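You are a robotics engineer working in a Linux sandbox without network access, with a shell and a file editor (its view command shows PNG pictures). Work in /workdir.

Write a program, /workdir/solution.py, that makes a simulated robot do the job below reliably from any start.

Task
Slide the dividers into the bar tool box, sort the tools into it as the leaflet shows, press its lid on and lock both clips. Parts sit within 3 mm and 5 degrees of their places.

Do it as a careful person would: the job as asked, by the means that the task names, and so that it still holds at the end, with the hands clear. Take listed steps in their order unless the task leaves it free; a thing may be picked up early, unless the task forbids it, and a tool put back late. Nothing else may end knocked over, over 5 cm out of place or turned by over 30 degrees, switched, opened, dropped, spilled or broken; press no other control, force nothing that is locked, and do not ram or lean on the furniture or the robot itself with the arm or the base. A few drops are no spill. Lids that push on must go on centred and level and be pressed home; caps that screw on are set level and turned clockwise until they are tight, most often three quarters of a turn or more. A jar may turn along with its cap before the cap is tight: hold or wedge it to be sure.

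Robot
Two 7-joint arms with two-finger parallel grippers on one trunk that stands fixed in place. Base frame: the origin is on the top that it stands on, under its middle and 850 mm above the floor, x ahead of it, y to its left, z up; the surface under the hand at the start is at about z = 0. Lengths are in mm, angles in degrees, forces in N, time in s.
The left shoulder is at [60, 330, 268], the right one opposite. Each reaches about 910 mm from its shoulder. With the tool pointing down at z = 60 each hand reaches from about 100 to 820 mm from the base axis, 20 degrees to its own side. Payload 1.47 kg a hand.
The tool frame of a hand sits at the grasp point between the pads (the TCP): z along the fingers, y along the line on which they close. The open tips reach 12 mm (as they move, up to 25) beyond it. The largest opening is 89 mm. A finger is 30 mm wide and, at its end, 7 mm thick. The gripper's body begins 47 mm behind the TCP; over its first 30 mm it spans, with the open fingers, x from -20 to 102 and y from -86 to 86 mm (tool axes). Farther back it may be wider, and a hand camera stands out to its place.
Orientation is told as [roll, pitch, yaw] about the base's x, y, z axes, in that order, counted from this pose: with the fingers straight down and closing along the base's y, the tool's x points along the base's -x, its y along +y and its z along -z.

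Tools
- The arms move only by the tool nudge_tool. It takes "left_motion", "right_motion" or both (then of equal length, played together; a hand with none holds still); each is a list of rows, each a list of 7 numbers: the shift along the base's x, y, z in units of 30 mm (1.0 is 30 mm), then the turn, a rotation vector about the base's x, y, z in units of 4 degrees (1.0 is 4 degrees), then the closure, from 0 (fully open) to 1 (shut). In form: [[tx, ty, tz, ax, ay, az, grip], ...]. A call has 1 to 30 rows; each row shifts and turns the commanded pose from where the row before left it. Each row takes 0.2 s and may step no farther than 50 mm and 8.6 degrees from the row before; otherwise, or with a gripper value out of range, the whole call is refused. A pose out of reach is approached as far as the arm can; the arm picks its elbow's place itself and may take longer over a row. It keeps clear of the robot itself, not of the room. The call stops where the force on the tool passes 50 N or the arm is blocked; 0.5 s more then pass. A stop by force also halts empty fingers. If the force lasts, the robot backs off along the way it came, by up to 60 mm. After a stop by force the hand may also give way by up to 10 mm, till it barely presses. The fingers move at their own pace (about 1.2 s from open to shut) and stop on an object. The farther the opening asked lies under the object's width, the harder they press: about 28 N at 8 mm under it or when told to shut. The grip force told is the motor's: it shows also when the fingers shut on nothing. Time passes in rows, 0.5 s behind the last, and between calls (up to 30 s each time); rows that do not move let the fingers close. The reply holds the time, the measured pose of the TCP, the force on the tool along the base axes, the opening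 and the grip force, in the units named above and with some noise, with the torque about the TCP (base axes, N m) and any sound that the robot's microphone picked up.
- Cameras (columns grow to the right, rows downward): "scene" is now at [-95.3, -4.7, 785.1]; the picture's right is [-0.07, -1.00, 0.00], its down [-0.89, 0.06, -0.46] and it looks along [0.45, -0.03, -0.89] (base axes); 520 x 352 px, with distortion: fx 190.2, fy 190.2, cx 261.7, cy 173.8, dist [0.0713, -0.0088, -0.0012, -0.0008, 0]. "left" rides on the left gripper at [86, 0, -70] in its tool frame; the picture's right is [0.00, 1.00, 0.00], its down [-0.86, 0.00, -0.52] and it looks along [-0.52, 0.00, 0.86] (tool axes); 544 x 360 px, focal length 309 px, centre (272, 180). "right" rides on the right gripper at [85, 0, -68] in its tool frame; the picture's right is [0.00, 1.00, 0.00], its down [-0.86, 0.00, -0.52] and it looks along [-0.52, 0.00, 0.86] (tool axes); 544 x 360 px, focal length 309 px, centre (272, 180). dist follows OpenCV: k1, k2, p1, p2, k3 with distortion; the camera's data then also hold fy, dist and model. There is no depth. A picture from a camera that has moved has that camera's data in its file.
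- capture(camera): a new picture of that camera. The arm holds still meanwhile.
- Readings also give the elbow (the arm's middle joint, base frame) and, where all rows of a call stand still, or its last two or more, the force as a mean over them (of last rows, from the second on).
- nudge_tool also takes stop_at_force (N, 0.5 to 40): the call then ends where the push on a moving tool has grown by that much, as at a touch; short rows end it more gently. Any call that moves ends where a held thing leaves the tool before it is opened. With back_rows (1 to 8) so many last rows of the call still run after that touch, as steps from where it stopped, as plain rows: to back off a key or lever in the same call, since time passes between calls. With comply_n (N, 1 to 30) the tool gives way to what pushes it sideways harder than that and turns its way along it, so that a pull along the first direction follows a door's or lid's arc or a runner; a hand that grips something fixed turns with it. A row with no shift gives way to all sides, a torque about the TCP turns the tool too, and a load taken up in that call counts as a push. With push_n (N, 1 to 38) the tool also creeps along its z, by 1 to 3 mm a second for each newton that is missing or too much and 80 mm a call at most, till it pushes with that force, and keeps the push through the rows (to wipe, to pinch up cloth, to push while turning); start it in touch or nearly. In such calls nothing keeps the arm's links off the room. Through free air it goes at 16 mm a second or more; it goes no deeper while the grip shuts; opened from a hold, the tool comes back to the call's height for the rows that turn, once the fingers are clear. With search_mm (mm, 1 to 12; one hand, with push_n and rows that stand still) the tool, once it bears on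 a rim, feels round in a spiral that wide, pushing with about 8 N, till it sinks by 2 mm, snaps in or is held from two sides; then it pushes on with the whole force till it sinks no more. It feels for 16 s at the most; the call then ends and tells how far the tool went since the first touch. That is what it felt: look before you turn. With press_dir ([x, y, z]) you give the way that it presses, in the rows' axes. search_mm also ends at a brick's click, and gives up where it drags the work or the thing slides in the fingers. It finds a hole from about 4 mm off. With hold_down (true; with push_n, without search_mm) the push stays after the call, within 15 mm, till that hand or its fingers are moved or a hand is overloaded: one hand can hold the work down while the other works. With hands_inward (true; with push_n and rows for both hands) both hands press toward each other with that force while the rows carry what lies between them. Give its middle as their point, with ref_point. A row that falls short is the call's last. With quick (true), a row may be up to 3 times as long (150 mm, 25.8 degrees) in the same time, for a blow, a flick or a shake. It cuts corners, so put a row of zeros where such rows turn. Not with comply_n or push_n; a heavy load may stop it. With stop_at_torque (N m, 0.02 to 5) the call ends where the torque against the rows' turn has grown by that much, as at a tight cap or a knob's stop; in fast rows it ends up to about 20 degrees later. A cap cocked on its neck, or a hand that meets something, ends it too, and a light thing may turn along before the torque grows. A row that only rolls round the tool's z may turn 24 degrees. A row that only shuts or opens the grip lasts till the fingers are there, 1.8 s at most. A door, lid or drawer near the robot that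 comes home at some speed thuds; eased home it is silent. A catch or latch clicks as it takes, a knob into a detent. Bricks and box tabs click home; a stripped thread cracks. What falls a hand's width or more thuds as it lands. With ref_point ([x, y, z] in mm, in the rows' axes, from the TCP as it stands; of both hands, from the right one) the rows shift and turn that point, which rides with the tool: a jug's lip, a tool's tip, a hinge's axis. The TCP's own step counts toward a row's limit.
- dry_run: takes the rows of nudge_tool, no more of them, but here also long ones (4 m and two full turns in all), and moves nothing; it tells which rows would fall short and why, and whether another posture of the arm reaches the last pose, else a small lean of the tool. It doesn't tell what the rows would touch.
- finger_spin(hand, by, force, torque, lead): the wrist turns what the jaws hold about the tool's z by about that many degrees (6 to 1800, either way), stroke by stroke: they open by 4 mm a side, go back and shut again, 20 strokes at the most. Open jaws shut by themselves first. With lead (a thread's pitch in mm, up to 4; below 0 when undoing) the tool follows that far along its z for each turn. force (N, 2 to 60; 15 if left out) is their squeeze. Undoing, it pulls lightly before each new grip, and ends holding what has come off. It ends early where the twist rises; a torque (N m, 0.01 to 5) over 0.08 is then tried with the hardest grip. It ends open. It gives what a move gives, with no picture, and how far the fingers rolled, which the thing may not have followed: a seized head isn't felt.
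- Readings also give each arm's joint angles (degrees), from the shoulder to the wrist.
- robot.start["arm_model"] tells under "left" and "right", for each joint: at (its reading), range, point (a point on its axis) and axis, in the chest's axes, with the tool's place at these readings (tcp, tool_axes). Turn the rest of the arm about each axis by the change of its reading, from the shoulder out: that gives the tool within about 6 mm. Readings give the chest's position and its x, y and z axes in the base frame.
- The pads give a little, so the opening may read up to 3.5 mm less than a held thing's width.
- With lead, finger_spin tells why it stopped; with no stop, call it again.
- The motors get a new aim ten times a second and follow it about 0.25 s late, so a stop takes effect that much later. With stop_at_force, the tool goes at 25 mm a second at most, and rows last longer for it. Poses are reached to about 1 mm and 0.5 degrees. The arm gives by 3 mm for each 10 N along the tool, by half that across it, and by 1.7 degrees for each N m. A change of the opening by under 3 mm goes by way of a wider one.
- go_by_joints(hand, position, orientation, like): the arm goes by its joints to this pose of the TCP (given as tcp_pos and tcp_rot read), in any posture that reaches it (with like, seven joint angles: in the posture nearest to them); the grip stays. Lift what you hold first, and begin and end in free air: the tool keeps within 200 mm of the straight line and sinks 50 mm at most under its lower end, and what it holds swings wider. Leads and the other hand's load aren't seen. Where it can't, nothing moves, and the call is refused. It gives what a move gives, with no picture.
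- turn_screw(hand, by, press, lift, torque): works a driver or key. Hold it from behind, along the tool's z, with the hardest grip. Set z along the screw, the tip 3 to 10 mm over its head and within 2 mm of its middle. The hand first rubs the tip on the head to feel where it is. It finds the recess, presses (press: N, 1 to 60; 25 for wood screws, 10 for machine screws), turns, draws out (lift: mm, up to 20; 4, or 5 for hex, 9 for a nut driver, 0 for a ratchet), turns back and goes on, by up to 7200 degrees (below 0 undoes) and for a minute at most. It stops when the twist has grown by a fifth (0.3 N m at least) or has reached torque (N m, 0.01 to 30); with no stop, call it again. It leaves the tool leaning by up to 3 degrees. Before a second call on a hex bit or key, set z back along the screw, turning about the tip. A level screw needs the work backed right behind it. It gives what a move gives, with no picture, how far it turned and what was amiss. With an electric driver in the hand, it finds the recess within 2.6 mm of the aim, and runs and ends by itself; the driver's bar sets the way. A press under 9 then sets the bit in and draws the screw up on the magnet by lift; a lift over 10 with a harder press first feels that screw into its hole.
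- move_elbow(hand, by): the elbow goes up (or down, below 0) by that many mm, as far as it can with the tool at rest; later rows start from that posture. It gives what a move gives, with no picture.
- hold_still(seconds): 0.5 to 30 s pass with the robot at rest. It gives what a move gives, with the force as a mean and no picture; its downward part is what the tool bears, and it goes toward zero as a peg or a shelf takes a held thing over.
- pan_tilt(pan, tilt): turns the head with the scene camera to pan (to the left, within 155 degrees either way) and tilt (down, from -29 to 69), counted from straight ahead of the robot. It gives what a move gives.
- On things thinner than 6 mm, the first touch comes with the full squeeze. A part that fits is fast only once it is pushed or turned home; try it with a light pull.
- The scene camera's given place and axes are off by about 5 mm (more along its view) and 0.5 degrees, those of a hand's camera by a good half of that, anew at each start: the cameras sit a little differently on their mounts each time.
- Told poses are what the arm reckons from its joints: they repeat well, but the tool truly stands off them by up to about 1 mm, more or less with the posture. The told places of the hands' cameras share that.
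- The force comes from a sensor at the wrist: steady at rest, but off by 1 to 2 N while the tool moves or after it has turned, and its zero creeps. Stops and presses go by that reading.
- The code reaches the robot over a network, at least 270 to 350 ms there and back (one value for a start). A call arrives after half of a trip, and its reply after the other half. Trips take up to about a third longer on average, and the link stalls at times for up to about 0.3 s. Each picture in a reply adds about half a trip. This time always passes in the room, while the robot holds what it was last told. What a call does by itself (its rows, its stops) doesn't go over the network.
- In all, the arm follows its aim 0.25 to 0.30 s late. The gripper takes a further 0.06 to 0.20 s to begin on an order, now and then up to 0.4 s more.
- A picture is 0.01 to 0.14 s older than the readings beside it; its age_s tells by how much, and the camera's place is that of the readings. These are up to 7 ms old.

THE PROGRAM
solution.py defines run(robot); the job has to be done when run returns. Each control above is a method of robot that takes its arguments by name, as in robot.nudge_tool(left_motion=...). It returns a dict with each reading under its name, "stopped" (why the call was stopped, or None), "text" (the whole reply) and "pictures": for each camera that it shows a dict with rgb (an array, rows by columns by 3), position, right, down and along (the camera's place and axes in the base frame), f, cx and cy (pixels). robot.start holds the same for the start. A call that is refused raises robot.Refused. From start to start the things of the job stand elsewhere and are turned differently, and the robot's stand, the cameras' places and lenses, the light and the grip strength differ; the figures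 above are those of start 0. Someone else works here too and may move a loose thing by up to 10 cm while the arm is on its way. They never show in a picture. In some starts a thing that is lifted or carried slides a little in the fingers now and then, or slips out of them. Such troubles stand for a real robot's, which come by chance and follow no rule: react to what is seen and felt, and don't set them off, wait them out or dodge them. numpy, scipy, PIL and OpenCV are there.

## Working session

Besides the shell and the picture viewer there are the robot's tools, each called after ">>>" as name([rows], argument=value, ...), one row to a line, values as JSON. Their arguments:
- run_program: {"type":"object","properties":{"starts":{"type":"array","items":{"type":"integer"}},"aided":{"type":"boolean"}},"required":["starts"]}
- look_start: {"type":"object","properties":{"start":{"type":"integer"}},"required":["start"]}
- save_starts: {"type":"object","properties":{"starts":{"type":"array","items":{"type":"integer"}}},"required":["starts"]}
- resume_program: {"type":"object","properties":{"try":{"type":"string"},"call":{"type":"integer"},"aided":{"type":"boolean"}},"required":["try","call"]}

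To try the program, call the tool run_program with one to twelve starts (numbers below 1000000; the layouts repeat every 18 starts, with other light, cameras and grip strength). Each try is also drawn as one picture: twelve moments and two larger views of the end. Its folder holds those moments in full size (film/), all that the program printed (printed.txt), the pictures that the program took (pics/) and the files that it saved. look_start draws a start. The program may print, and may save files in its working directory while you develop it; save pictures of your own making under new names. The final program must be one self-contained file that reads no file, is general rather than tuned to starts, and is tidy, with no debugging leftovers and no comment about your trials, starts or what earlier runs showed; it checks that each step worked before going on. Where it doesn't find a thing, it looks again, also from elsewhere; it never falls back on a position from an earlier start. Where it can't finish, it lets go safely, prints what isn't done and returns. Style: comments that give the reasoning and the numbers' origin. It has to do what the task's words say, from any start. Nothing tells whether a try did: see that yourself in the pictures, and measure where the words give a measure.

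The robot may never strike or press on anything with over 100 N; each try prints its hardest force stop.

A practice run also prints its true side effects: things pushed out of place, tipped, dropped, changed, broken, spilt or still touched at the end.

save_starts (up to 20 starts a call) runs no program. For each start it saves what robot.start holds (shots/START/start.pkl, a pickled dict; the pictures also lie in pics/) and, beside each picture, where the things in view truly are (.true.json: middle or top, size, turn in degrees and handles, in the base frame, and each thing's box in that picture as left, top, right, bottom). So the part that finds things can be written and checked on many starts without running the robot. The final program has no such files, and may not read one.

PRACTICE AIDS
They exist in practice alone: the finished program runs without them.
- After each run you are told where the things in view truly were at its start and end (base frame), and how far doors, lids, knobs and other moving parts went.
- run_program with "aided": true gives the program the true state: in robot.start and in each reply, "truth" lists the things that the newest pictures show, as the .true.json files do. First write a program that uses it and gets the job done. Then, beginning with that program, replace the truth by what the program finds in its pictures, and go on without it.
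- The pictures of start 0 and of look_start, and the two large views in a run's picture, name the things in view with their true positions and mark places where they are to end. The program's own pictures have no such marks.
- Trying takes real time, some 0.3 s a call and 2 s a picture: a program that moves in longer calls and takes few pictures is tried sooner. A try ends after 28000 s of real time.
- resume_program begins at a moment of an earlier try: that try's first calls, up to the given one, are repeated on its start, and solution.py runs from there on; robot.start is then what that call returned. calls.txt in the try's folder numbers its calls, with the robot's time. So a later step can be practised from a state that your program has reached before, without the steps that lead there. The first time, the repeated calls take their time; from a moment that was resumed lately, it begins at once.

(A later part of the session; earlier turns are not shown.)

```bash
cd /workdir/dev && sed -n 1,470p p4_job.py
```

```text
# ---------------------------------------------------------------------------------------------
# The job
# ---------------------------------------------------------------------------------------------

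TABLE_MIDDLE, TABLE_REACH = pose([300, 0, 0]), (360, 660)       # all that the hands can get at
LEAFLET = [Piece(apply(pose(pitch=27), slab((0,), 210, 148.5)), LIGHT)]     # A3, leaning back
LEAFLET_EDGES = [Piece(slab(67, 210, (z,)), LIGHT, 1, lambda p, z=z: p[:, 0] * z > 5000)
                 for z in (-132, 132)]
PITCHERS = [Piece(corners * scale + at, cue)
            for scale, at in ((1, 0), ([0.95, 0.95, 0.9], [159, -130, 0]))
            for corners, cue in ((ring(92, 298), LIGHT),
                                 (np.vstack([ring(96, 270, 295), ring(72, 0)]), ANY))]
TRAY = [Piece(slab(140, 155, (10,), 8), YELLOW)]
RACK = [(0, 0, 0), (75, -40, 0), (-75, -40, 0), (-95, -80, 0)]      # the dividers' pegs on a tray

# A clip is 26 long and 83 wide, and turns about x = 130.5, z = 70.  Open, it hangs down too
# steeply to be pushed shut from outside, so the shut fingers first bear on its side and draw it
# up.  Then their edge pushes it home, beside its thumb tab.  These are the tracks of their tips.
CLIP_LIFT = [(136.3 + 26 * np.cos(turn), 62, 46 + 26 * np.sin(turn))
             for turn in np.radians([-50, -30, -10, 10, 30])]
CLIP_PUSH = [(176, 31, 60), (150, 31, 78)]
# The hand's lean away from the clip's side and its yaw, as far as they keep it off the lid.
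CLIP_STANCES = [(0, 0), (0, 180), (12, 0), (12, 180), (25, 180), (-12, 0), (-12, 180)]

STRAIGHT_ENOUGH = 3.5       # the task allows 5 degrees

Route = collections.namedtuple('Route', 'cost arm grasp spin joints where into_box')
Team = collections.namedtuple('Team', 'cost arm side path joints press press_joints')


def views_of(frame, views, count=3):
    """The views that show a pose nearest to their middle."""
    point = frame[None, :3, 3]
    views = sorted(views, key=lambda view: abs(view.project(point)[0] - view.centre)
                   + 300 * (not view.shows(view.project(point))[0]))
    return views[:count]


def detect(pieces, start, views, radius, turns=(0,), count=4, settle=None):
    """(agreement, pose) for the likeliest poses of a thing, the best first."""
    found = []
    for frame in search(pieces, start, views, radius, turns, count):
        frame = settle(frame) if settle else frame
        near = views_of(frame, views)
        frame = fit(pieces, frame, near, (0, 1, 5) if len(turns) > 1 else (0, 1),
                    reaches=(5, 3, 2, 1.5))
        found.append((agreement(pieces, frame, near), frame))
    return sorted(found, key=lambda option: -option[0])


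def polish(thing, frame, views):
    """(agreement, pose) after fits from all round a pose: one alone can stick at a wrong edge."""
    pieces, free = thing.looks(frame), thing.freedom(frame)
    best = agreement(pieces, frame, views), frame
    level = rot(2, heading(frame[:, 0 if abs(frame[2, 2]) > 0.7 else 2]))
    offsets = [(x, y, 0) for x in range(-25, 26, 5) for y in (-5, 0, 5) if abs(x * y) <= 25]
    offsets += [(0, y, turn) for y in (-2, 2) for turn in (-2.5, 2.5) if 5 in free]
    for _ in range(3):
        score, frame = best
        for x, y, turn in offsets:
            start = pose(frame[:3, 3] + level @ (x, y, 0), rot(2, turn) @ frame[:3, :3])
            found = fit(pieces, start, views, free)
            best = max(best, (agreement(pieces, found, views), found), key=lambda pair: pair[0])
        if best[0] < score + 0.02:
            break
    return best


def pin_down(thing, frame, views):
    """(agreement, pose) of a thing that may be propped up; `frame` is its pose if it is not."""
    def judged(frame):
        return agreement(pieces, frame, views), frame

    def best_of(frames):
        return max(map(judged, frames), key=lambda pair: pair[0])

    def near(frame):
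        return search(pieces, frame, views, 15, np.arange(-12, 13, 3), step=2)[0]

    pieces, starts = thing.looks(frame), []
    for lift in (0, 7, 15, 25, 38, 55):
        starts.append(raised(frame, lift))
        for axis, half in zip(frame[:3, :3].T, thing.half):
            if abs(axis[2]) < 0.5 and 0 < lift < half / 2:
                slope = np.cross(UP, axis) * np.degrees(lift / half)
                starts += [pose(starts[-1][:3, 3], turn_of(sign * slope) @ frame[:3, :3])
                           for sign in (1, -1)]
    level = polish(thing, near(frame), views)
    fits = [fit(pieces, near(start), views, range(6), reaches=(7, 5, 3, 2, 1.5))
            for start in starts]
    propped = best_of([level[1]] + [found for found in fits if found[2, :3] @ frame[2, :3] > 0.8])
    frame = propped[1] if propped[0] > level[0] + 0.05 else level[1]
    return best_of(frame @ double for double in [pose(), *thing.doubles]
                   if thing.looks(frame @ double) is pieces)


class Job:
    def __init__(self, robot):
        self.robot = robot
        self.room = Room()
        self.arms = left, right = Arm(robot, 'left', self.room), Arm(robot, 'right', self.room)
        left.other, right.other = right, left
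        self.box = Box('box')
        self.things = packing_list()
        self.trays = []
        self.open_clips = {'right clip': 0, 'left clip': 180}
        self.working = left
        self.lost_near = TABLE_MIDDLE
        self.doubted = np.inf       # see still_there

    # Finding things

    def note(self, thing, frame):
        thing.pose = frame
        self.room.groups[thing.name] = thing.blocks()

    def ground(self, point):
        """The height of what a thing stands on there."""
        for frame, half, height in [(self.box.pose, (120, 90), FLOOR)] + [
                (tray, (140, 155), TRAY_FLOOR) for tray in self.trays]:
            if frame is not None and all(abs(apply(inverse(frame), point)[:2]) < half):
                return height
        return 0.0

    def grounded(self, thing, frame):
        if thing is self.box:
            return at_height(frame, 0)
        return raised(frame, self.ground(frame[:3, 3]) - thing.heights(frame)[0])

    def spot(self, thing, views, start, radius, turn=180, count=3, sure=None):
        """Find a thing within so many mm and degrees of a pose, where no other one is known."""
        step = min(15, 300 / length(thing.half[:2]))
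        turns = np.arange(-turn, turn, step) if 5 in thing.freedom(start) else (0,)
        for score, frame in detect(thing.looks(start), start, views, radius, turns, count,
                                   lambda frame: self.grounded(thing, frame)):
            if score >= (sure or thing.sure) and not self.taken(thing, frame):
                self.note(thing, frame)
                return True
        return False

    def sightings(self, thing, views, middle, radius, lift=0.0):
        """(agreement, pose) for the ways in which a thing may show in views, however it lies."""
        def settle(frame):
            return raised(self.grounded(thing, frame), lift)

        found, step = [], min(15, 300 / length(thing.half[:2]))
        for rest in [*thing.rests(), *thing.leanings]:
            start = settle(pose(middle[:3, 3]) @ rest)
            turns = np.arange(0, 360, step) if 5 in thing.freedom(start) else (0,)
            found += detect(thing.looks(start), start, views, radius, turns, 8, settle)
        return [(score, frame) for score, frame in found
                if score > 0.75 * thing.sure_fallen and not self.taken(thing, frame)]

    def taken(self, thing, frame):
        """Whether another thing is known to be where this one seems to be."""
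        if thing is self.box:
            lid = self.things[-1]
            return lid.pose is not None and lid.covers(apply(frame, UP * 20))
        spine = apply(self.grounded(thing, frame),
                      np.outer(np.linspace(-0.7, 0.7, 21), [thing.half[0], 0, 0]))
        # What falls may knock other things away, so then only those count that look like it.
        return any(other.covers(spine) for other in self.things
                   if other is not thing and other.pose is not None
                   and (thing.plain or not thing.fallen or type(other) is type(thing)))

    def note_leaflet(self, frame):
        slope = [(0.51 * z + 33, 0, z + 5, 100, 210) for z in range(0, 265, 12)]
        beside = [(200, -600, 200, 200, 380)]           # a basket and bottles stand to its right
        self.room.groups['leaflet'] = blocks_in(at_height(frame, 0), slope + beside)

    def find_tall_things(self):
        """The leaflet and two pitchers stand in the arms' way; the head's camera finds them."""
        views = []
        for pan in (0, 25):
            self.robot.pan_tilt(pan=pan, tilt=56)
            views.append(View(self.robot.capture(camera='scene')['pictures']['scene']))
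        found = []
        for rough, pieces in ((LEAFLET_EDGES, LEAFLET), (PITCHERS, PITCHERS)):
            start = pose([650, 0, 133 * (pieces is LEAFLET)])
            frames = [fit(pieces, frame, views, reaches=(12, 8, 8)) for frame in
                      search(rough, start, views, (250, 700), range(-30, 31, 3), 5, step=5)]
            found.append(max(frames, key=lambda frame: agreement(pieces, frame, views)))
        leaflet, pitchers = found
        self.note_leaflet(leaflet)
        # Bodies and handles, 15 mm larger than they are because this camera is coarse.
        self.room.groups['pitchers'] = [
            block(*apply(pitchers, top), radius=radius) for top, radius in (
                ((-8, -8, 309), 112), ((-109, 30, 280), 40),
                ((140, -138, 285), 108), ((15, -160, 260), 35))]
        self.room.groups['unseen'] = [block(300, y, 260, 500, 200) for y in (900, -900)]
        return leaflet

    def survey(self, aside=0):
        """Pictures of the whole table, from 430 above it."""
        views = []
        for arm in self.arms[::-1]:
            for x, y in ((340, 540), (430, 330), (450, 90), (270, 180), (120, 110)):
                target = [x + aside, arm.side * (y - aside), 0]
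                spins = arm.outward(target) + 90 + aside + np.array([0, 30, -30])
                try:
                    views.append(arm.look(target, 430, spins))
                except NoWay:
                    continue
        return views

    def calibrate(self, arm):
        """Views of the box from several sides agree only if the camera's mount is right."""
        views, frame = [], self.box.pose
        for x, distance, spin in ((-90, 340, 0), (0, 270, 0), (0, 270, 180), (90, 340, 180)):
            for turn in (0, 30, -30):
                try:
                    views.append(arm.look(apply(frame, [x, 0, 50]), distance,
                                          [heading(frame[:, 0]) + spin + turn]))
                    break
                except NoWay:
                    continue
        # The box has many parallel edges, so a fit has to begin within 3 mm of the truth.
        fits = []
        for guess in itertools.product((-3, 3), (-3, 3), (-9, -3, 3, 9)):
            arm.mount[:] = pose(guess)
            start = search(Box.pieces, frame, views, 12, np.arange(-3, 4, 1.5))[0]
            found = fit(Box.pieces, start, views, mount=arm.mount)
            fits.append((agreement(Box.pieces, found, views), found, arm.mount.copy()))
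        _, frame, arm.mount[:] = max(fits, key=lambda option: option[0])
        frame = fit(Box.pieces, frame, views, mount=arm.mount)
        self.note(self.box, max((frame, frame @ HALF_TURN),
                                key=lambda frame: agreement(Box.marks, frame, views)))
        return views

    def take_stock(self):
        for arm in self.arms:
            arm.park()
        leaflet = self.find_tall_things()
        views, lid = [], self.things[-1]
        for aside in (0, 50, -50):
            views += self.survey(aside)
            self.trays = [frame for _, frame in detect(TRAY, TABLE_MIDDLE, views, TABLE_REACH,
                                                       np.arange(0, 180, 1.5))[:2]]
            # The lid comes first because it could be taken for the box.
            self.spot(lid, views, raised(TABLE_MIDDLE, 24), TABLE_REACH, 90)
            if self.spot(self.box, views, TABLE_MIDDLE, TABLE_REACH, 90, 6, sure=0.3):
                break
        else:
            raise Trouble('the box is nowhere to be seen')
        for tray in self.trays:
            self.room.ground += blocks_in(tray, [(0, 0, TRAY_FLOOR, 140, 155)])
        for arm in self.arms:
            views += self.calibrate(arm)
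        self.note_leaflet(fit(LEAFLET, leaflet, views, reaches=(25, 15, 8, 5)))
        dividers = self.things[:4]
        rack = [Piece(slab(*divider.half) + at, BLUE) for divider, at in zip(dividers, RACK)]
        score, frame = detect(rack, raised(TABLE_MIDDLE, TRAY_FLOOR + 27.5), views, TABLE_REACH,
                              np.arange(0, 360, 2), 12)[0]
        if score > 0.5:
            self.room.groups['pegs'] = blocks_in(frame, [(0, -40, -20, 135, 46)])
            for divider, at in zip(dividers, RACK):
                self.note(divider, frame @ pose(at))
        for thing in sorted(self.things[4:], key=lambda thing: isinstance(thing, Cup)):
            self.spot(thing, views, raised(TABLE_MIDDLE, thing.half[2] + 3), TABLE_REACH, 90, 8,
                      sure=0.85 * thing.sure)

    def leads(self, thing, around):
        """Batches of sightings: near a pose, on the whole table, and from other standpoints."""
        arm = self.arms[int(around[1, 3] < 0)]
        with contextlib.suppress(NoWay):
            yield self.sightings(thing, [arm.look(around[:3, 3] * (1, 1, 0), 430)], around, 220)
            views = [self.see_box(arm)]     # in the box, or on top of the dividers
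            yield [sighting for lift in (0, 25, 52)
                   for sighting in self.sightings(thing, views, self.box.pose, 125, lift)]
        for aside in (0, 50):
            views = self.survey(aside)
            yield self.sightings(thing, views, TABLE_MIDDLE, TABLE_REACH)
            # The views of a thing that is propped up do not coincide, so each is searched alone.
            yield [sighting for view in views
                   for sighting in self.sightings(thing, [view], TABLE_MIDDLE, TABLE_REACH)]

    def hunt(self, thing, around):
        """Search for a thing that may have fallen, and look closely at the likeliest spots."""
        thing.fallen, found, tried = True, [(0, None, None)], []
        for sightings in self.leads(thing, around):
            limit = len(tried) + 4
            for _, frame in sorted(sightings, key=lambda option: -option[0]):
                if len(tried) == limit or found[-1][0] > thing.sure + 0.22:
                    break
                if all(length(frame[:2, 3] - spot) > 30 for spot in tried):
                    tried.append(frame[:2, 3])
                    arm = self.arms[int(frame[1, 3] < 0)]
                    self.note(thing, frame)
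                    with contextlib.suppress(NoWay):
                        found.append((*self.examine(thing, arm), arm))
            score, frame, thing.seen_by = max(found, key=lambda option: option[0])
            if score > thing.sure_fallen:
                return self.note(thing, frame)
            self.forget(thing)
        raise Missing(f'the {thing.name} is nowhere to be seen')

    def examine(self, thing, arm):
        """(agreement, pose) of a fallen thing in two close views from different sides."""
        views = [thing.close_view(arm), arm.look(thing.pose[:3, 3], 250, tilts=(30, 45, 15))]
        sightings = self.sightings(thing, views[:1], thing.pose, 40)
        lift = (thing.pose - self.grounded(thing, thing.pose))[2, 3]
        if lift > 15:
            sightings += self.sightings(thing, views[:1], thing.pose, 40, lift)
        sightings.sort(key=lambda option: -option[0])
        return max((pin_down(thing, frame, views) for _, frame in sightings[:3]),
                   key=lambda option: option[0], default=(0, None))

    def locate(self, thing, arm):
        """A close view of a thing, which is sought farther and farther if it has been moved."""
        before, thing.seen_by = thing.pose, None
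        if thing.fallen:
            score, frame = self.examine(thing, arm)
            if score < 0.9 * thing.sure_fallen:
                return self.hunt(thing, before)
            thing.seen_by = arm
            return self.note(thing, frame)
        for attempt in range(5):
            before, view = thing.pose, thing.close_view(arm)
            if not self.spot(thing, [view], before, 18, 12, 2):
                views = self.survey(attempt * 15) if attempt else [arm.look(before[:3, 3], 400)]
                if not self.spot(thing, views, before, 130, 90) and thing is not self.box:
                    return self.hunt(thing, before)
            elif length(difference(before, thing.pose)[0]) < 12:
                self.note(thing, polish(thing, thing.pose, [view])[1])
                thing.seen_by = arm
                return view
        raise Missing(f'the {thing.name} cannot be made out')

    def see_box(self, arm):
        view = self.locate(self.box, arm)
        for thing in self.things:
            if thing.packed:
                self.note(thing, self.box.pose @ thing.place)
        return view

    def still_there(self, thing, arm):
        """A last look from the hand that is about to grip.  It is a poor view, so a doubt that
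        a closer look has not borne out is not raised again."""
        if length(thing.pose[:3, 3] - self.doubted) < 5:
            return True
        pieces, views = thing.looks(thing.pose), [arm.view()]
        frame = fit(pieces, thing.pose, views, (0, 1), reaches=(3, 1.5))
        there = agreement(pieces, frame, views) > 0.6 * thing.sure
        self.doubted = np.inf if there else thing.pose[:3, 3]
        return there

    def box_has_moved(self, arm):
        """The load may hide the box, so it counts as moved only if it shows better elsewhere."""
        box, views = self.box, [arm.view()]
        score, frame = detect(box.pieces, box.pose, views, 120, np.arange(-30, 31, 2), 2)[0]
        return (length(difference(box.pose, frame)[0]) > 15
                and score > max(0.6, agreement(box.pieces, box.pose, views) + 0.15))

    def near_place(self, thing):
        shift, angle = thing.misplacement(self.box.pose)
        return max(length(shift), angle) < 6 if thing.fallen else max(length(shift[:2]), angle) < 25

    def inspect(self, thing, arm):
        """Measure where a thing has come to lie in the box."""
        self.forget(thing)
        views = [self.see_box(arm)]
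        start = self.box.pose @ thing.place
        turns = np.arange(-12, 13, 3) if 5 in thing.freedom(start) else (0,)
        frame = detect(thing.looks(start), start, views, 12, turns, 2)[0][1]
        score, frame = polish(thing, frame, views)
        if score < thing.sure_packed * (1 if thing.fallen else 0.7) or (
                isinstance(thing, Cup) and score < polish(thing, raised(frame, -14), views)[0]):
            raise Trouble('it is not to be seen near its place')
        self.note(thing, self.box.pose @ thing.confined(inverse(self.box.pose) @ frame))
        thing.seen_by, thing.fallen = arm, False

    def forget(self, thing):
        thing.pose = None
        self.room.groups.pop(thing.name, None)

    # Choosing how to take a thing

    def contents(self):
        return ['box'] + [thing.name for thing in self.things if thing.packed]

    def everything(self):
        return ['box'] + [thing.name for thing in self.things]

    @staticmethod
    def hover(tool, thing, in_hand):
        return raised(tool, thing.carry_height - thing.heights(tool @ in_hand)[0])

    @staticmethod
    def easiest(arm, paths, width, ignore):
        """(cost, index, first posture) of the best of some straight ways down."""
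        best = (np.inf, None, None)
        if not paths:
            return best
        paths = np.array([np.linspace(*path, 4) for path in paths])
        gaps = arm.hand_gap(paths, width, ignore).min(1)
        askew = abs(paths[:, -1, 2, 1])         # the slope of the line on which the fingers close
        tightness = ((45, 5, 0) - gaps[:, None]).clip(0) @ (1 / 12, 1 / 3, 2) + 20 * askew ** 2
        # As a last resort the hand, which goes down by feel, may brush a neighbour.
        tightness[(gaps < -6) | (askew > 0.7)] = np.inf
        for index in np.argsort(tightness):
            if tightness[index] >= best[0]:
                break
            cost, joints = arm.plan(paths[index][[0, -1]])
            if cost + tightness[index] < best[0]:
                best = (cost + tightness[index], index, joints)
        return best

    def descents(self, thing, grasp, frames):
        tools = [frame @ grasp.frame for frame in frames]
        return [(self.hover(tool, thing, inverse(grasp.frame)), tool) for tool in tools]

    def best_release(self, thing, arm, grasp, spots=None):
        """(cost, pose in the box's frame) to let go at one of some spots, or else in its place."""
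        if spots == []:
            return 0.0, None
        frames, ignore = (spots, []) if spots else (thing.releases(grasp), self.contents())
        cost, index, _ = self.easiest(arm, self.descents(thing, grasp, self.box.pose @ frames),
                                      grasp.width, ignore + [thing.name])
        return cost, frames[index or 0]

    def best_route(self, thing, grasps, failed, spots=None):
        """The arm and the grasp that suit both the pick and the release best."""
        best = Route(np.inf, *[None] * 6)
        spins, around = thing.spins(), [] if thing.fallen else ['pegs']
        if self.near_place(thing):      # the fingers fit in only the way in which they came out
            spins, around = [pose(), HALF_TURN], self.contents()
        for grasp, arm in itertools.product(grasps, self.arms):
            cost = grasp.cost + 3 * sum(np.allclose(route.grasp.frame, grasp.frame)
                                        for route in failed if route.arm is arm)
            if cost >= best.cost:
                continue
            pick, spin, joints = self.easiest(arm, self.descents(thing, grasp, thing.pose @ spins),
                                              grasp.opening, around + [thing.name])
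            if cost + pick >= best.cost:
                continue
            put, where = self.best_release(thing, arm, grasp, spots)
            if cost + pick + put < best.cost:
                best = Route(cost + pick + put, arm, grasp, spins[spin], joints, where,
                             spots is None)
        return best

    def free_spots(self, thing):
        """A few level spots on the table with much room round them."""
        points = np.mgrid[180:481:20, -560:561:20, 5:6].reshape(3, -1).T
        radius = length(thing.half[:2])
        gaps = self.room.gaps(np.c_[points, np.full(len(points), radius)], [thing.name],
                              self.arms[0].columns())
        spots = []
        for index in np.argsort(-np.minimum(gaps, 90) + abs(points[:, 1]) / 15):
            levels = {self.ground(point) for point in points[index] + ring(radius + 12, 0)[::3]}
            if (gaps[index] > 20 and len(levels) == 1
                    and all(length(points[index] - spot) > 150 for spot in spots)):
                spots.append(points[index])
            if len(spots) == 3:
                break
        return spots

    def choose(self, thing, failed):
        """A route into the box or, failing that, to a spot where the thing can be gripped anew."""
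        routes = [self.best_route(thing, thing.grasps(), failed)]
        for rank, rest in enumerate(thing.rests()):
            if routes[-1].cost < 15 + 6 * rank:
                break
            # If it cannot be stood up at once, it is at least laid down another way.
            frames = [pose(yaw=yaw) @ rest for yaw in range(0, 360, 45)]
            frames = [frame for frame in frames
                      if not rank or frame[:, 2] @ thing.pose[:, 2] < 0.5 and frame[0, 2] > -0.5]
            # A divider would fall over again, so it is passed to the other hand instead.
            spots = [] if isinstance(thing, Divider) else [
```

```bash
cd /workdir/dev && sed -n 471,913p p4_job.py
```

```text
                inverse(self.box.pose) @ self.grounded(thing, shifted(frame, spot))
                for spot in self.free_spots(thing) for frame in frames]
            if spots or isinstance(thing, Divider):
                detour = self.best_route(thing, thing.rough_grasps(), failed, spots)
                routes.append(detour._replace(cost=detour.cost + 6 * rank))
        route = min(routes, key=lambda option: option.cost)
        if route.arm is None:
            raise NoWay(f'no hand can get at the {thing.name}')
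        return route

    # Packing

    @staticmethod
    def close_on(thing, arm, grasp, yielding=False):
        """Grip a thing; returns its pose in the tool's frame."""
        arm.grip(thing.squeeze_to, yielding)
        if abs(arm.width - grasp.width) > 2.5:
            missed = Trouble(f'the fingers closed to {arm.width} mm instead of {grasp.width}')
            arm.grip(grasp.opening)
            raise missed
        # The pads centre and align the thing; along them it stays where it was.
        in_hand = inverse(grasp.frame)
        in_hand[[0, 2], 3] = (inverse(arm.pose) @ thing.pose)[[0, 2], 3]
        arm.load = place_balls(in_hand, thing.balls())
        return in_hand

    def pick(self, thing, route):
        """Grip and lift a thing; returns its pose in the tool's frame."""
        arm, grasp = route.arm, route.grasp
        tool = thing.pose @ route.spin @ grasp.frame
        arm.grip(grasp.opening)
        arm.travel(self.hover(tool, thing, inverse(grasp.frame)), route.joints)
        arm.steer(shifted(tool, 42 * unit(UP - tool[2, 1] * tool[:3, 1])))     # along the pads
        there = thing.fallen or self.near_place(thing) or self.still_there(thing, arm)
        thing.seen_by = None
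        if not there or arm.feel(tool, 4) > (6 if thing.fallen else 3):
            raise Trouble('it was not where it had been seen')
        in_hand = self.close_on(thing, arm, grasp)
        self.forget(thing)
        thing.fallen = False
        arm.move(raised(arm.aim, 14), step=7)
        arm.move(self.hover(arm.aim, thing, in_hand))
        return in_hand

    def hand_over(self, thing, giver, in_hand):
        """Pass a thing to the other hand; the two lean toward each other at a right angle."""
        taker, options = giver.other, []
        for x, yaw, flip in itertools.product((400, 330), (0, 30, -30), thing.spins()):
            meeting = pose([x, 0, 270], yaw=yaw, roll=45 * giver.side) @ flip
            offer = meeting @ inverse(in_hand)
            cost, offering = giver.plan([offer, backed(offer, 70)])
            if offer[2, 2] > 0 or not np.isfinite(cost):
                continue
            for grasp, spin in itertools.product(thing.grasps(), thing.spins()):
                tool = meeting @ spin @ grasp.frame
                gap = ball_gap(place_balls(tool, hand_balls(30)), place_balls(offer, hand_balls(62)))
                if gap > 4 and taker.hand_gap(np.array([tool, offer]), 62).min() > 25:
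                    reach, joints = taker.plan([backed(tool, 90)], offering)
                    put, where = self.best_release(thing, taker, grasp)
                    total = cost + grasp.cost + reach + put + max(20 - gap, 0) / 3
                    options.append((Route(total, taker, grasp._replace(opening=30), spin, joints,
                                          where, True), offer, offering))
        route, offer, offering = min(options, key=lambda option: option[0].cost, default=[None] * 3)
        if not options or not np.isfinite(route.cost):
            raise NoWay('the hands find no place to meet')
        giver.travel(offer, offering)
        thing.pose = giver.pose @ in_hand
        tool = thing.pose @ route.spin @ route.grasp.frame
        leaving = taker
        try:
            taker.grip(route.grasp.opening)
            taker.travel(backed(tool, 90), route.joints)
            if taker.feel(tool, 3) > 3:
                raise Trouble('the hands did not meet')
            in_hand = self.close_on(thing, taker, route.grasp, yielding=True)
            giver.let_go(62)
            leaving = giver
        finally:
            self.forget(thing)
            leaving.move(backed(leaving.aim, 70), step=15)
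            leaving.park()
        return route, in_hand

    def carry(self, thing, hold, where):
        tool = hold.tool(where)
        above = self.hover(tool, thing, hold.in_hand)
        hold.arm.travel(above, hold.arm.plan([above, tool])[1])

    def deliver(self, thing, route, in_hand):
        """Carry a thing to the box and bring it down; where it catches, try a little beside."""
        arm = route.arm
        for aside in thing.asides():
            where = shifted(route.where, aside)
            hold = Hold(arm, in_hand, self.box.pose)
            self.carry(thing, hold, where)
            if self.box_has_moved(arm):
                self.see_box(arm)
                hold.frame = self.box.pose
                self.carry(thing, hold, where)
            self.box.seen_by = None     # the least touch shifts it
            if thing.put(hold, where):
                return
            arm.move(self.hover(arm.aim, thing, in_hand), step=15)
        raise Trouble('it does not go down into its place')

    def prepare(self, thing, failed):
        """Choose a route, and have its arm look at the box and at the thing."""
        for _ in range(4):
            try:
                route = self.choose(thing, failed)
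                arm = route.arm
            except NoWay:       # a closer look may show the room that seems to be lacking
                arm = self.arms[int(thing.pose[1, 3] < 0)]
                if thing.seen_by is not None:
                    self.draw_out(thing)
                    raise
            if thing.seen_by is self.box.seen_by is arm:
                return route
            if self.near_place(thing):
                self.inspect(thing, arm)
                continue
            if self.box.seen_by is not arm:
                self.see_box(arm)
            self.locate(thing, arm)
        return self.choose(thing, failed)

    def transfer(self, thing, failed):
        """Move a thing into the box, or a stage nearer to that."""
        route = first = self.prepare(thing, failed)
        if len(failed) % 4 == 3 and not self.near_place(thing):
            failed.append(first)
            return self.draw_out(thing)
        origin = thing.pose @ route.spin
        try:
            route.arm.other.park()
            in_hand = self.pick(thing, route)
            try:
                if route.where is None:
                    route, in_hand = self.hand_over(thing, route.arm, in_hand)
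                    origin = self.grounded(thing, pose(origin[:3, 3], yaw=heading(origin[:, 0])))
                if not route.into_box:
                    return self.put_down(thing, route, in_hand, self.box.pose @ route.where)
                self.deliver(thing, route, in_hand)
            except Trouble:
                if route.arm.load is not None:
                    self.put_down(thing, route, in_hand, origin)
                raise
            route.arm.let_go(route.arm.width + thing.slack)
            self.note(thing, self.box.pose @ thing.place)
        except Lost:
            thing.fallen = True
            self.lost_near = shifted(origin, difference(origin, route.arm.pose)[0] / 2)
            if length((route.arm.pose - self.box.pose)[:2, 3]) < 150:   # perhaps into its place
                self.note(thing, self.box.pose @ thing.place)
            raise
        except Trouble:
            failed.append(first)
            raise
        finally:
            self.working = route.arm
            self.withdraw(route.arm)

    def put_down(self, thing, route, in_hand, where):
        """Set a thing down in a pose or, if there is no way to that, under the hand."""
        arm, hold = route.arm, Hold(route.arm, in_hand, np.eye(4))
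        self.withdraw(arm)
        try:
            self.carry(thing, hold, where)
        except NoWay:
            where = self.grounded(thing, arm.pose @ in_hand)
        thing.fallen = not hold.set_down(where) or where[2, 2] < 0.99
        arm.let_go(route.grasp.opening)
        self.note(thing, where)

    @staticmethod
    def withdraw(arm):
        if arm.aim[2, 3] < 165:
            arm.move(raised(arm.aim, 10), at_height(arm.aim, 175))

    def approach(self, arm, tools, width, height, ignore):
        """Bring a hand above the best of some poses, and tell which that is."""
        paths = [(at_height(tool, 160), tool) for tool in tools]
        cost, index, joints = self.easiest(arm, paths, width, ignore)
        if not np.isfinite(cost):
            raise NoWay(f'the {arm.name} hand does not get down to {tools[0][:3, 3].round()}')
        arm.other.park()
        arm.grip(width)
        arm.travel(paths[index][0], joints)
        arm.steer(raised(tools[index], height))
        return tools[index]

    def reach_in(self, tools, width, height):
        """The same for poses in the box, and for the hand that saw the box last."""
        arm = self.working
        return arm, self.approach(arm, self.box.pose @ tools, width, height, self.everything())

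    def draw_out(self, thing):
        """Where the fingers have no room beside a thing, their tips bear on it and draw it out."""
        def room(shift):
            frames = np.linspace(thing.pose, shifted(thing.pose, shift), 6)
            gaps = self.room.gaps(place_balls(frames, thing.balls()), [thing.name],
                                  self.arms[0].columns()).min(1)
            return min(gaps[-1], 40) + 5 * gaps.min() - length(shift) / 10

        arm, thing.seen_by = thing.seen_by or self.working, None
        shift = max(np.vstack([ring(far, 0) for far in (12, 25, 45)]), key=room)
        top = at_height(thing.pose, thing.heights(thing.pose)[1])[:3, 3]
        tool = self.approach(arm, [pinch(top, 0, yaw) for yaw in range(0, 360, 20)], 0, 20,
                             [thing.name, 'pegs'])
        try:
            thing.fallen, self.box.seen_by = True, None
            arm.feel(raised(tool, 10 - top[2]), 2, step=3)
            arm.press(2.5, -UP)
            arm.press(2.5, -UP, tool, shifted(tool, shift))
            self.note(thing, shifted(thing.pose, shift / 2))
        finally:
            self.withdraw(arm)

    def nudge(self, thing, shift):
        arm = self.working
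        try:
            return thing.nudge(self, shift)
        except Trouble:
            self.working = arm.other
            raise
        finally:
            self.withdraw(arm)

    def pack(self, thing):
        thing.packed, failed, nudges, reason = False, [], 0, 'it does not stay in its place'
        for attempt in range(12):
            try:
                if thing.pose is None:
                    self.hunt(thing, self.lost_near)
                if self.near_place(thing):
                    self.inspect(thing, self.working)
                    shift, angle = thing.misplacement(self.box.pose)
                    off = max(length(shift) / thing.near_enough, angle / STRAIGHT_ENOUGH)
                    if off < (1 if attempt < 3 else 1.3):
                        break
                    nudges += 1
                    if nudges % 5 and self.nudge(thing, shift):
                        continue
                    if not thing.retrievable:
                        print(f'{thing.name}: seen {length(shift):.1f} mm off, and left so')
                        break
                self.transfer(thing, failed)
            except Trouble as trouble:
                if isinstance(trouble, Missing) and isinstance(reason, Missing):
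                    raise
                reason = trouble
                print(f'{thing.name}: {trouble}')
        else:
            raise Trouble(f'{thing.name}: {reason}')
        thing.packed = True

    # The clips

    def clip_ways(self, end):
        """(cost, arm, side, path) for one hand to stroke a clip shut, the easiest first."""
        ways = []
        for arm, side, (lean, yaw) in itertools.product(self.arms, (1, -1), CLIP_STANCES):
            beside = np.array([(156, 62, 128), *CLIP_LIFT, (176, 60, 60)]) - lean / np.array([np.inf, 2.4, 7])
            tips = pose(roll=-side * lean) @ pinch([0, 0, 0], 0, yaw)
            path = np.array([end @ pose([x, side * y, z]) @ tips for x, y, z in [*beside, *CLIP_PUSH]])
            gap = arm.hand_gap(path, 0, self.everything()).min()
            cost = arm.plan(path[[0, 1, -1]])[0] if gap > 4 else np.inf
            if np.isfinite(cost):
                ways.append((cost + (max(lean / 2, -2 * lean) + max(30 - gap, 0)) / 10, arm, side, path))
        return sorted(ways, key=lambda way: way[0])

    def clip_teams(self, end):
        """Ways to stroke a clip, each with a pose in which the other hand steadies the box."""
        teams = []
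        for own_cost, arm, side, path in self.clip_ways(end):
            if sum(team.cost < own_cost + 3 for team in teams) >= 3:
                break
            stroking, options = arm.plan(path[-1:])[1], []
            for (x, y), yaw, pitch in itertools.product(
                    [(-85, 0), *itertools.product((-15, -55), (40, -40))], range(0, 360, 90), (0, 25, -25)):
                press = end @ pinch([x, y, LID_TOP + abs(pitch) / 4], 0, yaw, pitch)
                if arm.other.hand_gap(press, 0, self.everything()) > 10:
                    cost, joints = arm.other.plan([raised(press, 60), press], stroking)
                    if np.isfinite(cost):
                        options.append((cost + (abs(pitch) - x + abs(y - 31 * side) / 2) / 25, press, joints))
            for cost, press, joints in sorted(options, key=lambda option: option[0])[:3]:
                beside, first = arm.plan(path[[0, 1, -1]], joints)
                if np.isfinite(beside):
                    teams.append(Team(own_cost + cost + beside, arm, side, path, first,
                                      press, joints))
                    break
        return sorted(teams, key=lambda team: team.cost)

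    def make_room(self):
        """If a clip is too near the robot's own body, slide the box out by its rim.

        It stays well within the 50 mm and 30 degrees by which things may end out of place.
        """
        def cost(frame):
            near = min(frame, frame @ HALF_TURN, key=lambda end: end[0, 0])
            return min((team.cost for team in self.clip_teams(near)), default=np.inf)

        def room(frame):
            balls = place_balls(frame, Box.footprint)
            return self.room.gaps(balls, self.contents(), self.room.ground[1:]).min()

        origin = self.box.pose
        if cost(origin) < 9:
            return
        frames = [shifted(origin, rot(2, toward) @ (32, 0, 0)) @ pose(yaw=yaw)
                  for yaw in (0, 20, -20) for toward in (0, 45, -45)]
        frames = [frame for frame in frames if room(frame) > min(8, room(origin) - 1)]
        goal = min([origin] + frames, key=cost)
        if goal is origin:
            return
        grasps = [pinch([x, y, RIM - 14], 4, yaw) for yaw in (0, 180)
                  for x, y in ((0, 92), (70, 92), (-70, 92), (81, -92))]
        options = []
        for arm, grasp in itertools.product(self.arms, grasps):
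            path = np.array([raised(origin @ grasp, 65), origin @ grasp, goal @ grasp])
            if arm.hand_gap(path, 24, self.contents()).min() > 10:
                options.append((*arm.plan(path), arm, grasp))
        effort, joints, arm, grasp = min(options, key=lambda option: option[0], default=[np.inf] * 4)
        if not np.isfinite(effort):
            return
        self.see_box(arm)
        tool = self.box.pose @ grasp
        arm.grip(24)
        arm.travel(raised(tool, 65), joints)
        try:
            if arm.feel(tool, 3) < 3:
                arm.grip(0)
                arm.feel(goal @ grasp, 6, step=3)
        finally:
            arm.grip(24)
            self.withdraw(arm)
        self.note(self.box, goal)
        self.see_box(arm)

    @staticmethod
    def stroke_clip(team, end, hanging):
        """The box slides at 1 N and a clip takes 5, so the other hand bears down on the lid."""
        arm, helper = team.arm, team.arm.other
        above, lift, corner, push = team.path[0], team.path[1:6], team.path[6], team.path[7:]
        inward, sideways = -end[:3, 0], -team.side * end[:3, 1]
        arm.park()
        arm.grip(0)
        helper.grip(0)
        helper.travel(raised(team.press, 60), team.press_joints)
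        helper.steer(raised(team.press, 8), step=15)
        helper.press(16, helper.downward(), hold_down=True)
        try:
            arm.travel(above, team.joints)
            if hanging and arm.feel(lift[0], 4) < 3:
                arm.press(4, sideways, wait=4)
                arm.press(4, sideways, *lift)
                arm.move(shifted(arm.aim, -8 * sideways), step=4)
            else:
                arm.move(above, shifted(above, -20 * inward))
            if arm.move(corner, push[0], stop_at_force=8):
                arm.press(5, inward, wait=3)
                # The finger rises with the clip till that leans by 30 degrees.  Any longer and
                # it would lift the box's end and set the whisk rolling.
                for _ in range(5):
                    if apply(inverse(end) @ arm.pose, UP * tip_reach(0))[0] > 162:
                        arm.press(5, inward, arm.pose, shifted(arm.pose, 4 * UP + 2.5 * inward))
                free = shifted(arm.pose, -4 * inward)
                arm.move(free, at_height(free, push[1][2, 3]), step=3)
                for force in (7, 7, 10, 14):
                    if 'click' not in arm.heard:
                        arm.press(force, inward, wait=1.6)
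            arm.move(shifted(arm.aim, -8 * inward), step=4)
            arm.move(raised(arm.aim, 25), above, step=15)
            arm.park()
        finally:
            helper.move(shifted(helper.aim, -16 * helper.downward()), step=2)
            helper.move(raised(helper.aim, 60))

    def lock(self, name):
        """A clip clicks as it locks.  One that has only been raised stays up and is pushed anew."""
        hanging, choice = True, 0
        for _ in range(6):
            end = self.box.pose @ pose(yaw=self.open_clips[name])
            teams = self.clip_teams(end)
            if not teams:
                break
            team = teams[int(choice) % len(teams)]
            team.arm.heard = ''
            try:
                self.stroke_clip(team, end, hanging)
                choice += 0.5       # a way that can be gone gets a second chance
            except Trouble as trouble:
                print(f'{name}: {trouble}')
                choice += 1
            views = [self.see_box(team.arm.other)]
            end = self.box.pose @ pose(yaw=self.open_clips[name])
            # A hanging clip agrees with its outline by 0.95, a locked one by 0.55 at the most.
            hanging = agreement(Box.clips[:1], end, views) > 0.72
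            if 'click' in team.arm.heard and not hanging:
                del self.open_clips[name]
                return

    def do(self):
        self.take_stock()
        *contents, lid = self.things
        for thing in contents:
            if isinstance(thing, Whisk):    # it would roll if the box were moved later
                self.make_room()
            self.pack(thing)
        # What has play in its compartment may have been shifted by the work beside it.
        for thing in contents:
            if thing.name in ('charger', 'sticker roll', 'cup 3', 'whisk'):
                self.pack(thing)
        self.pack(lid)
        # From now on the lid is all that can be seen of the box.
        self.box.pieces = [piece._replace(corners=apply(lid.place, piece.corners))
                           for piece in lid.pieces]
        self.see_box(self.working)
        for name in list(self.open_clips):
            self.lock(name)

    def leave(self):
        """Set down whatever is still held, and take the hands away."""
        for arm in self.arms:
            try:
                if arm.load is not None:
                    arm.feel(at_height(arm.pose, 25), 3)
                    arm.let_go(arm.width + 10)
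                self.withdraw(arm)
                arm.park()
            except (Trouble, self.robot.Refused) as trouble:
                print(f'The {arm.name} arm stays where it is: {trouble}')


def run(robot):
    job = Job(robot)
    try:
        job.do()
    except (Trouble, robot.Refused) as trouble:
        print(f'Stopped: {trouble}')
    job.leave()
    undone = [thing.name for thing in job.things if not thing.packed] + list(job.open_clips)
    print(f'Not done: {", ".join(undone)}.' if undone else 'The box is packed, shut and locked.')
```

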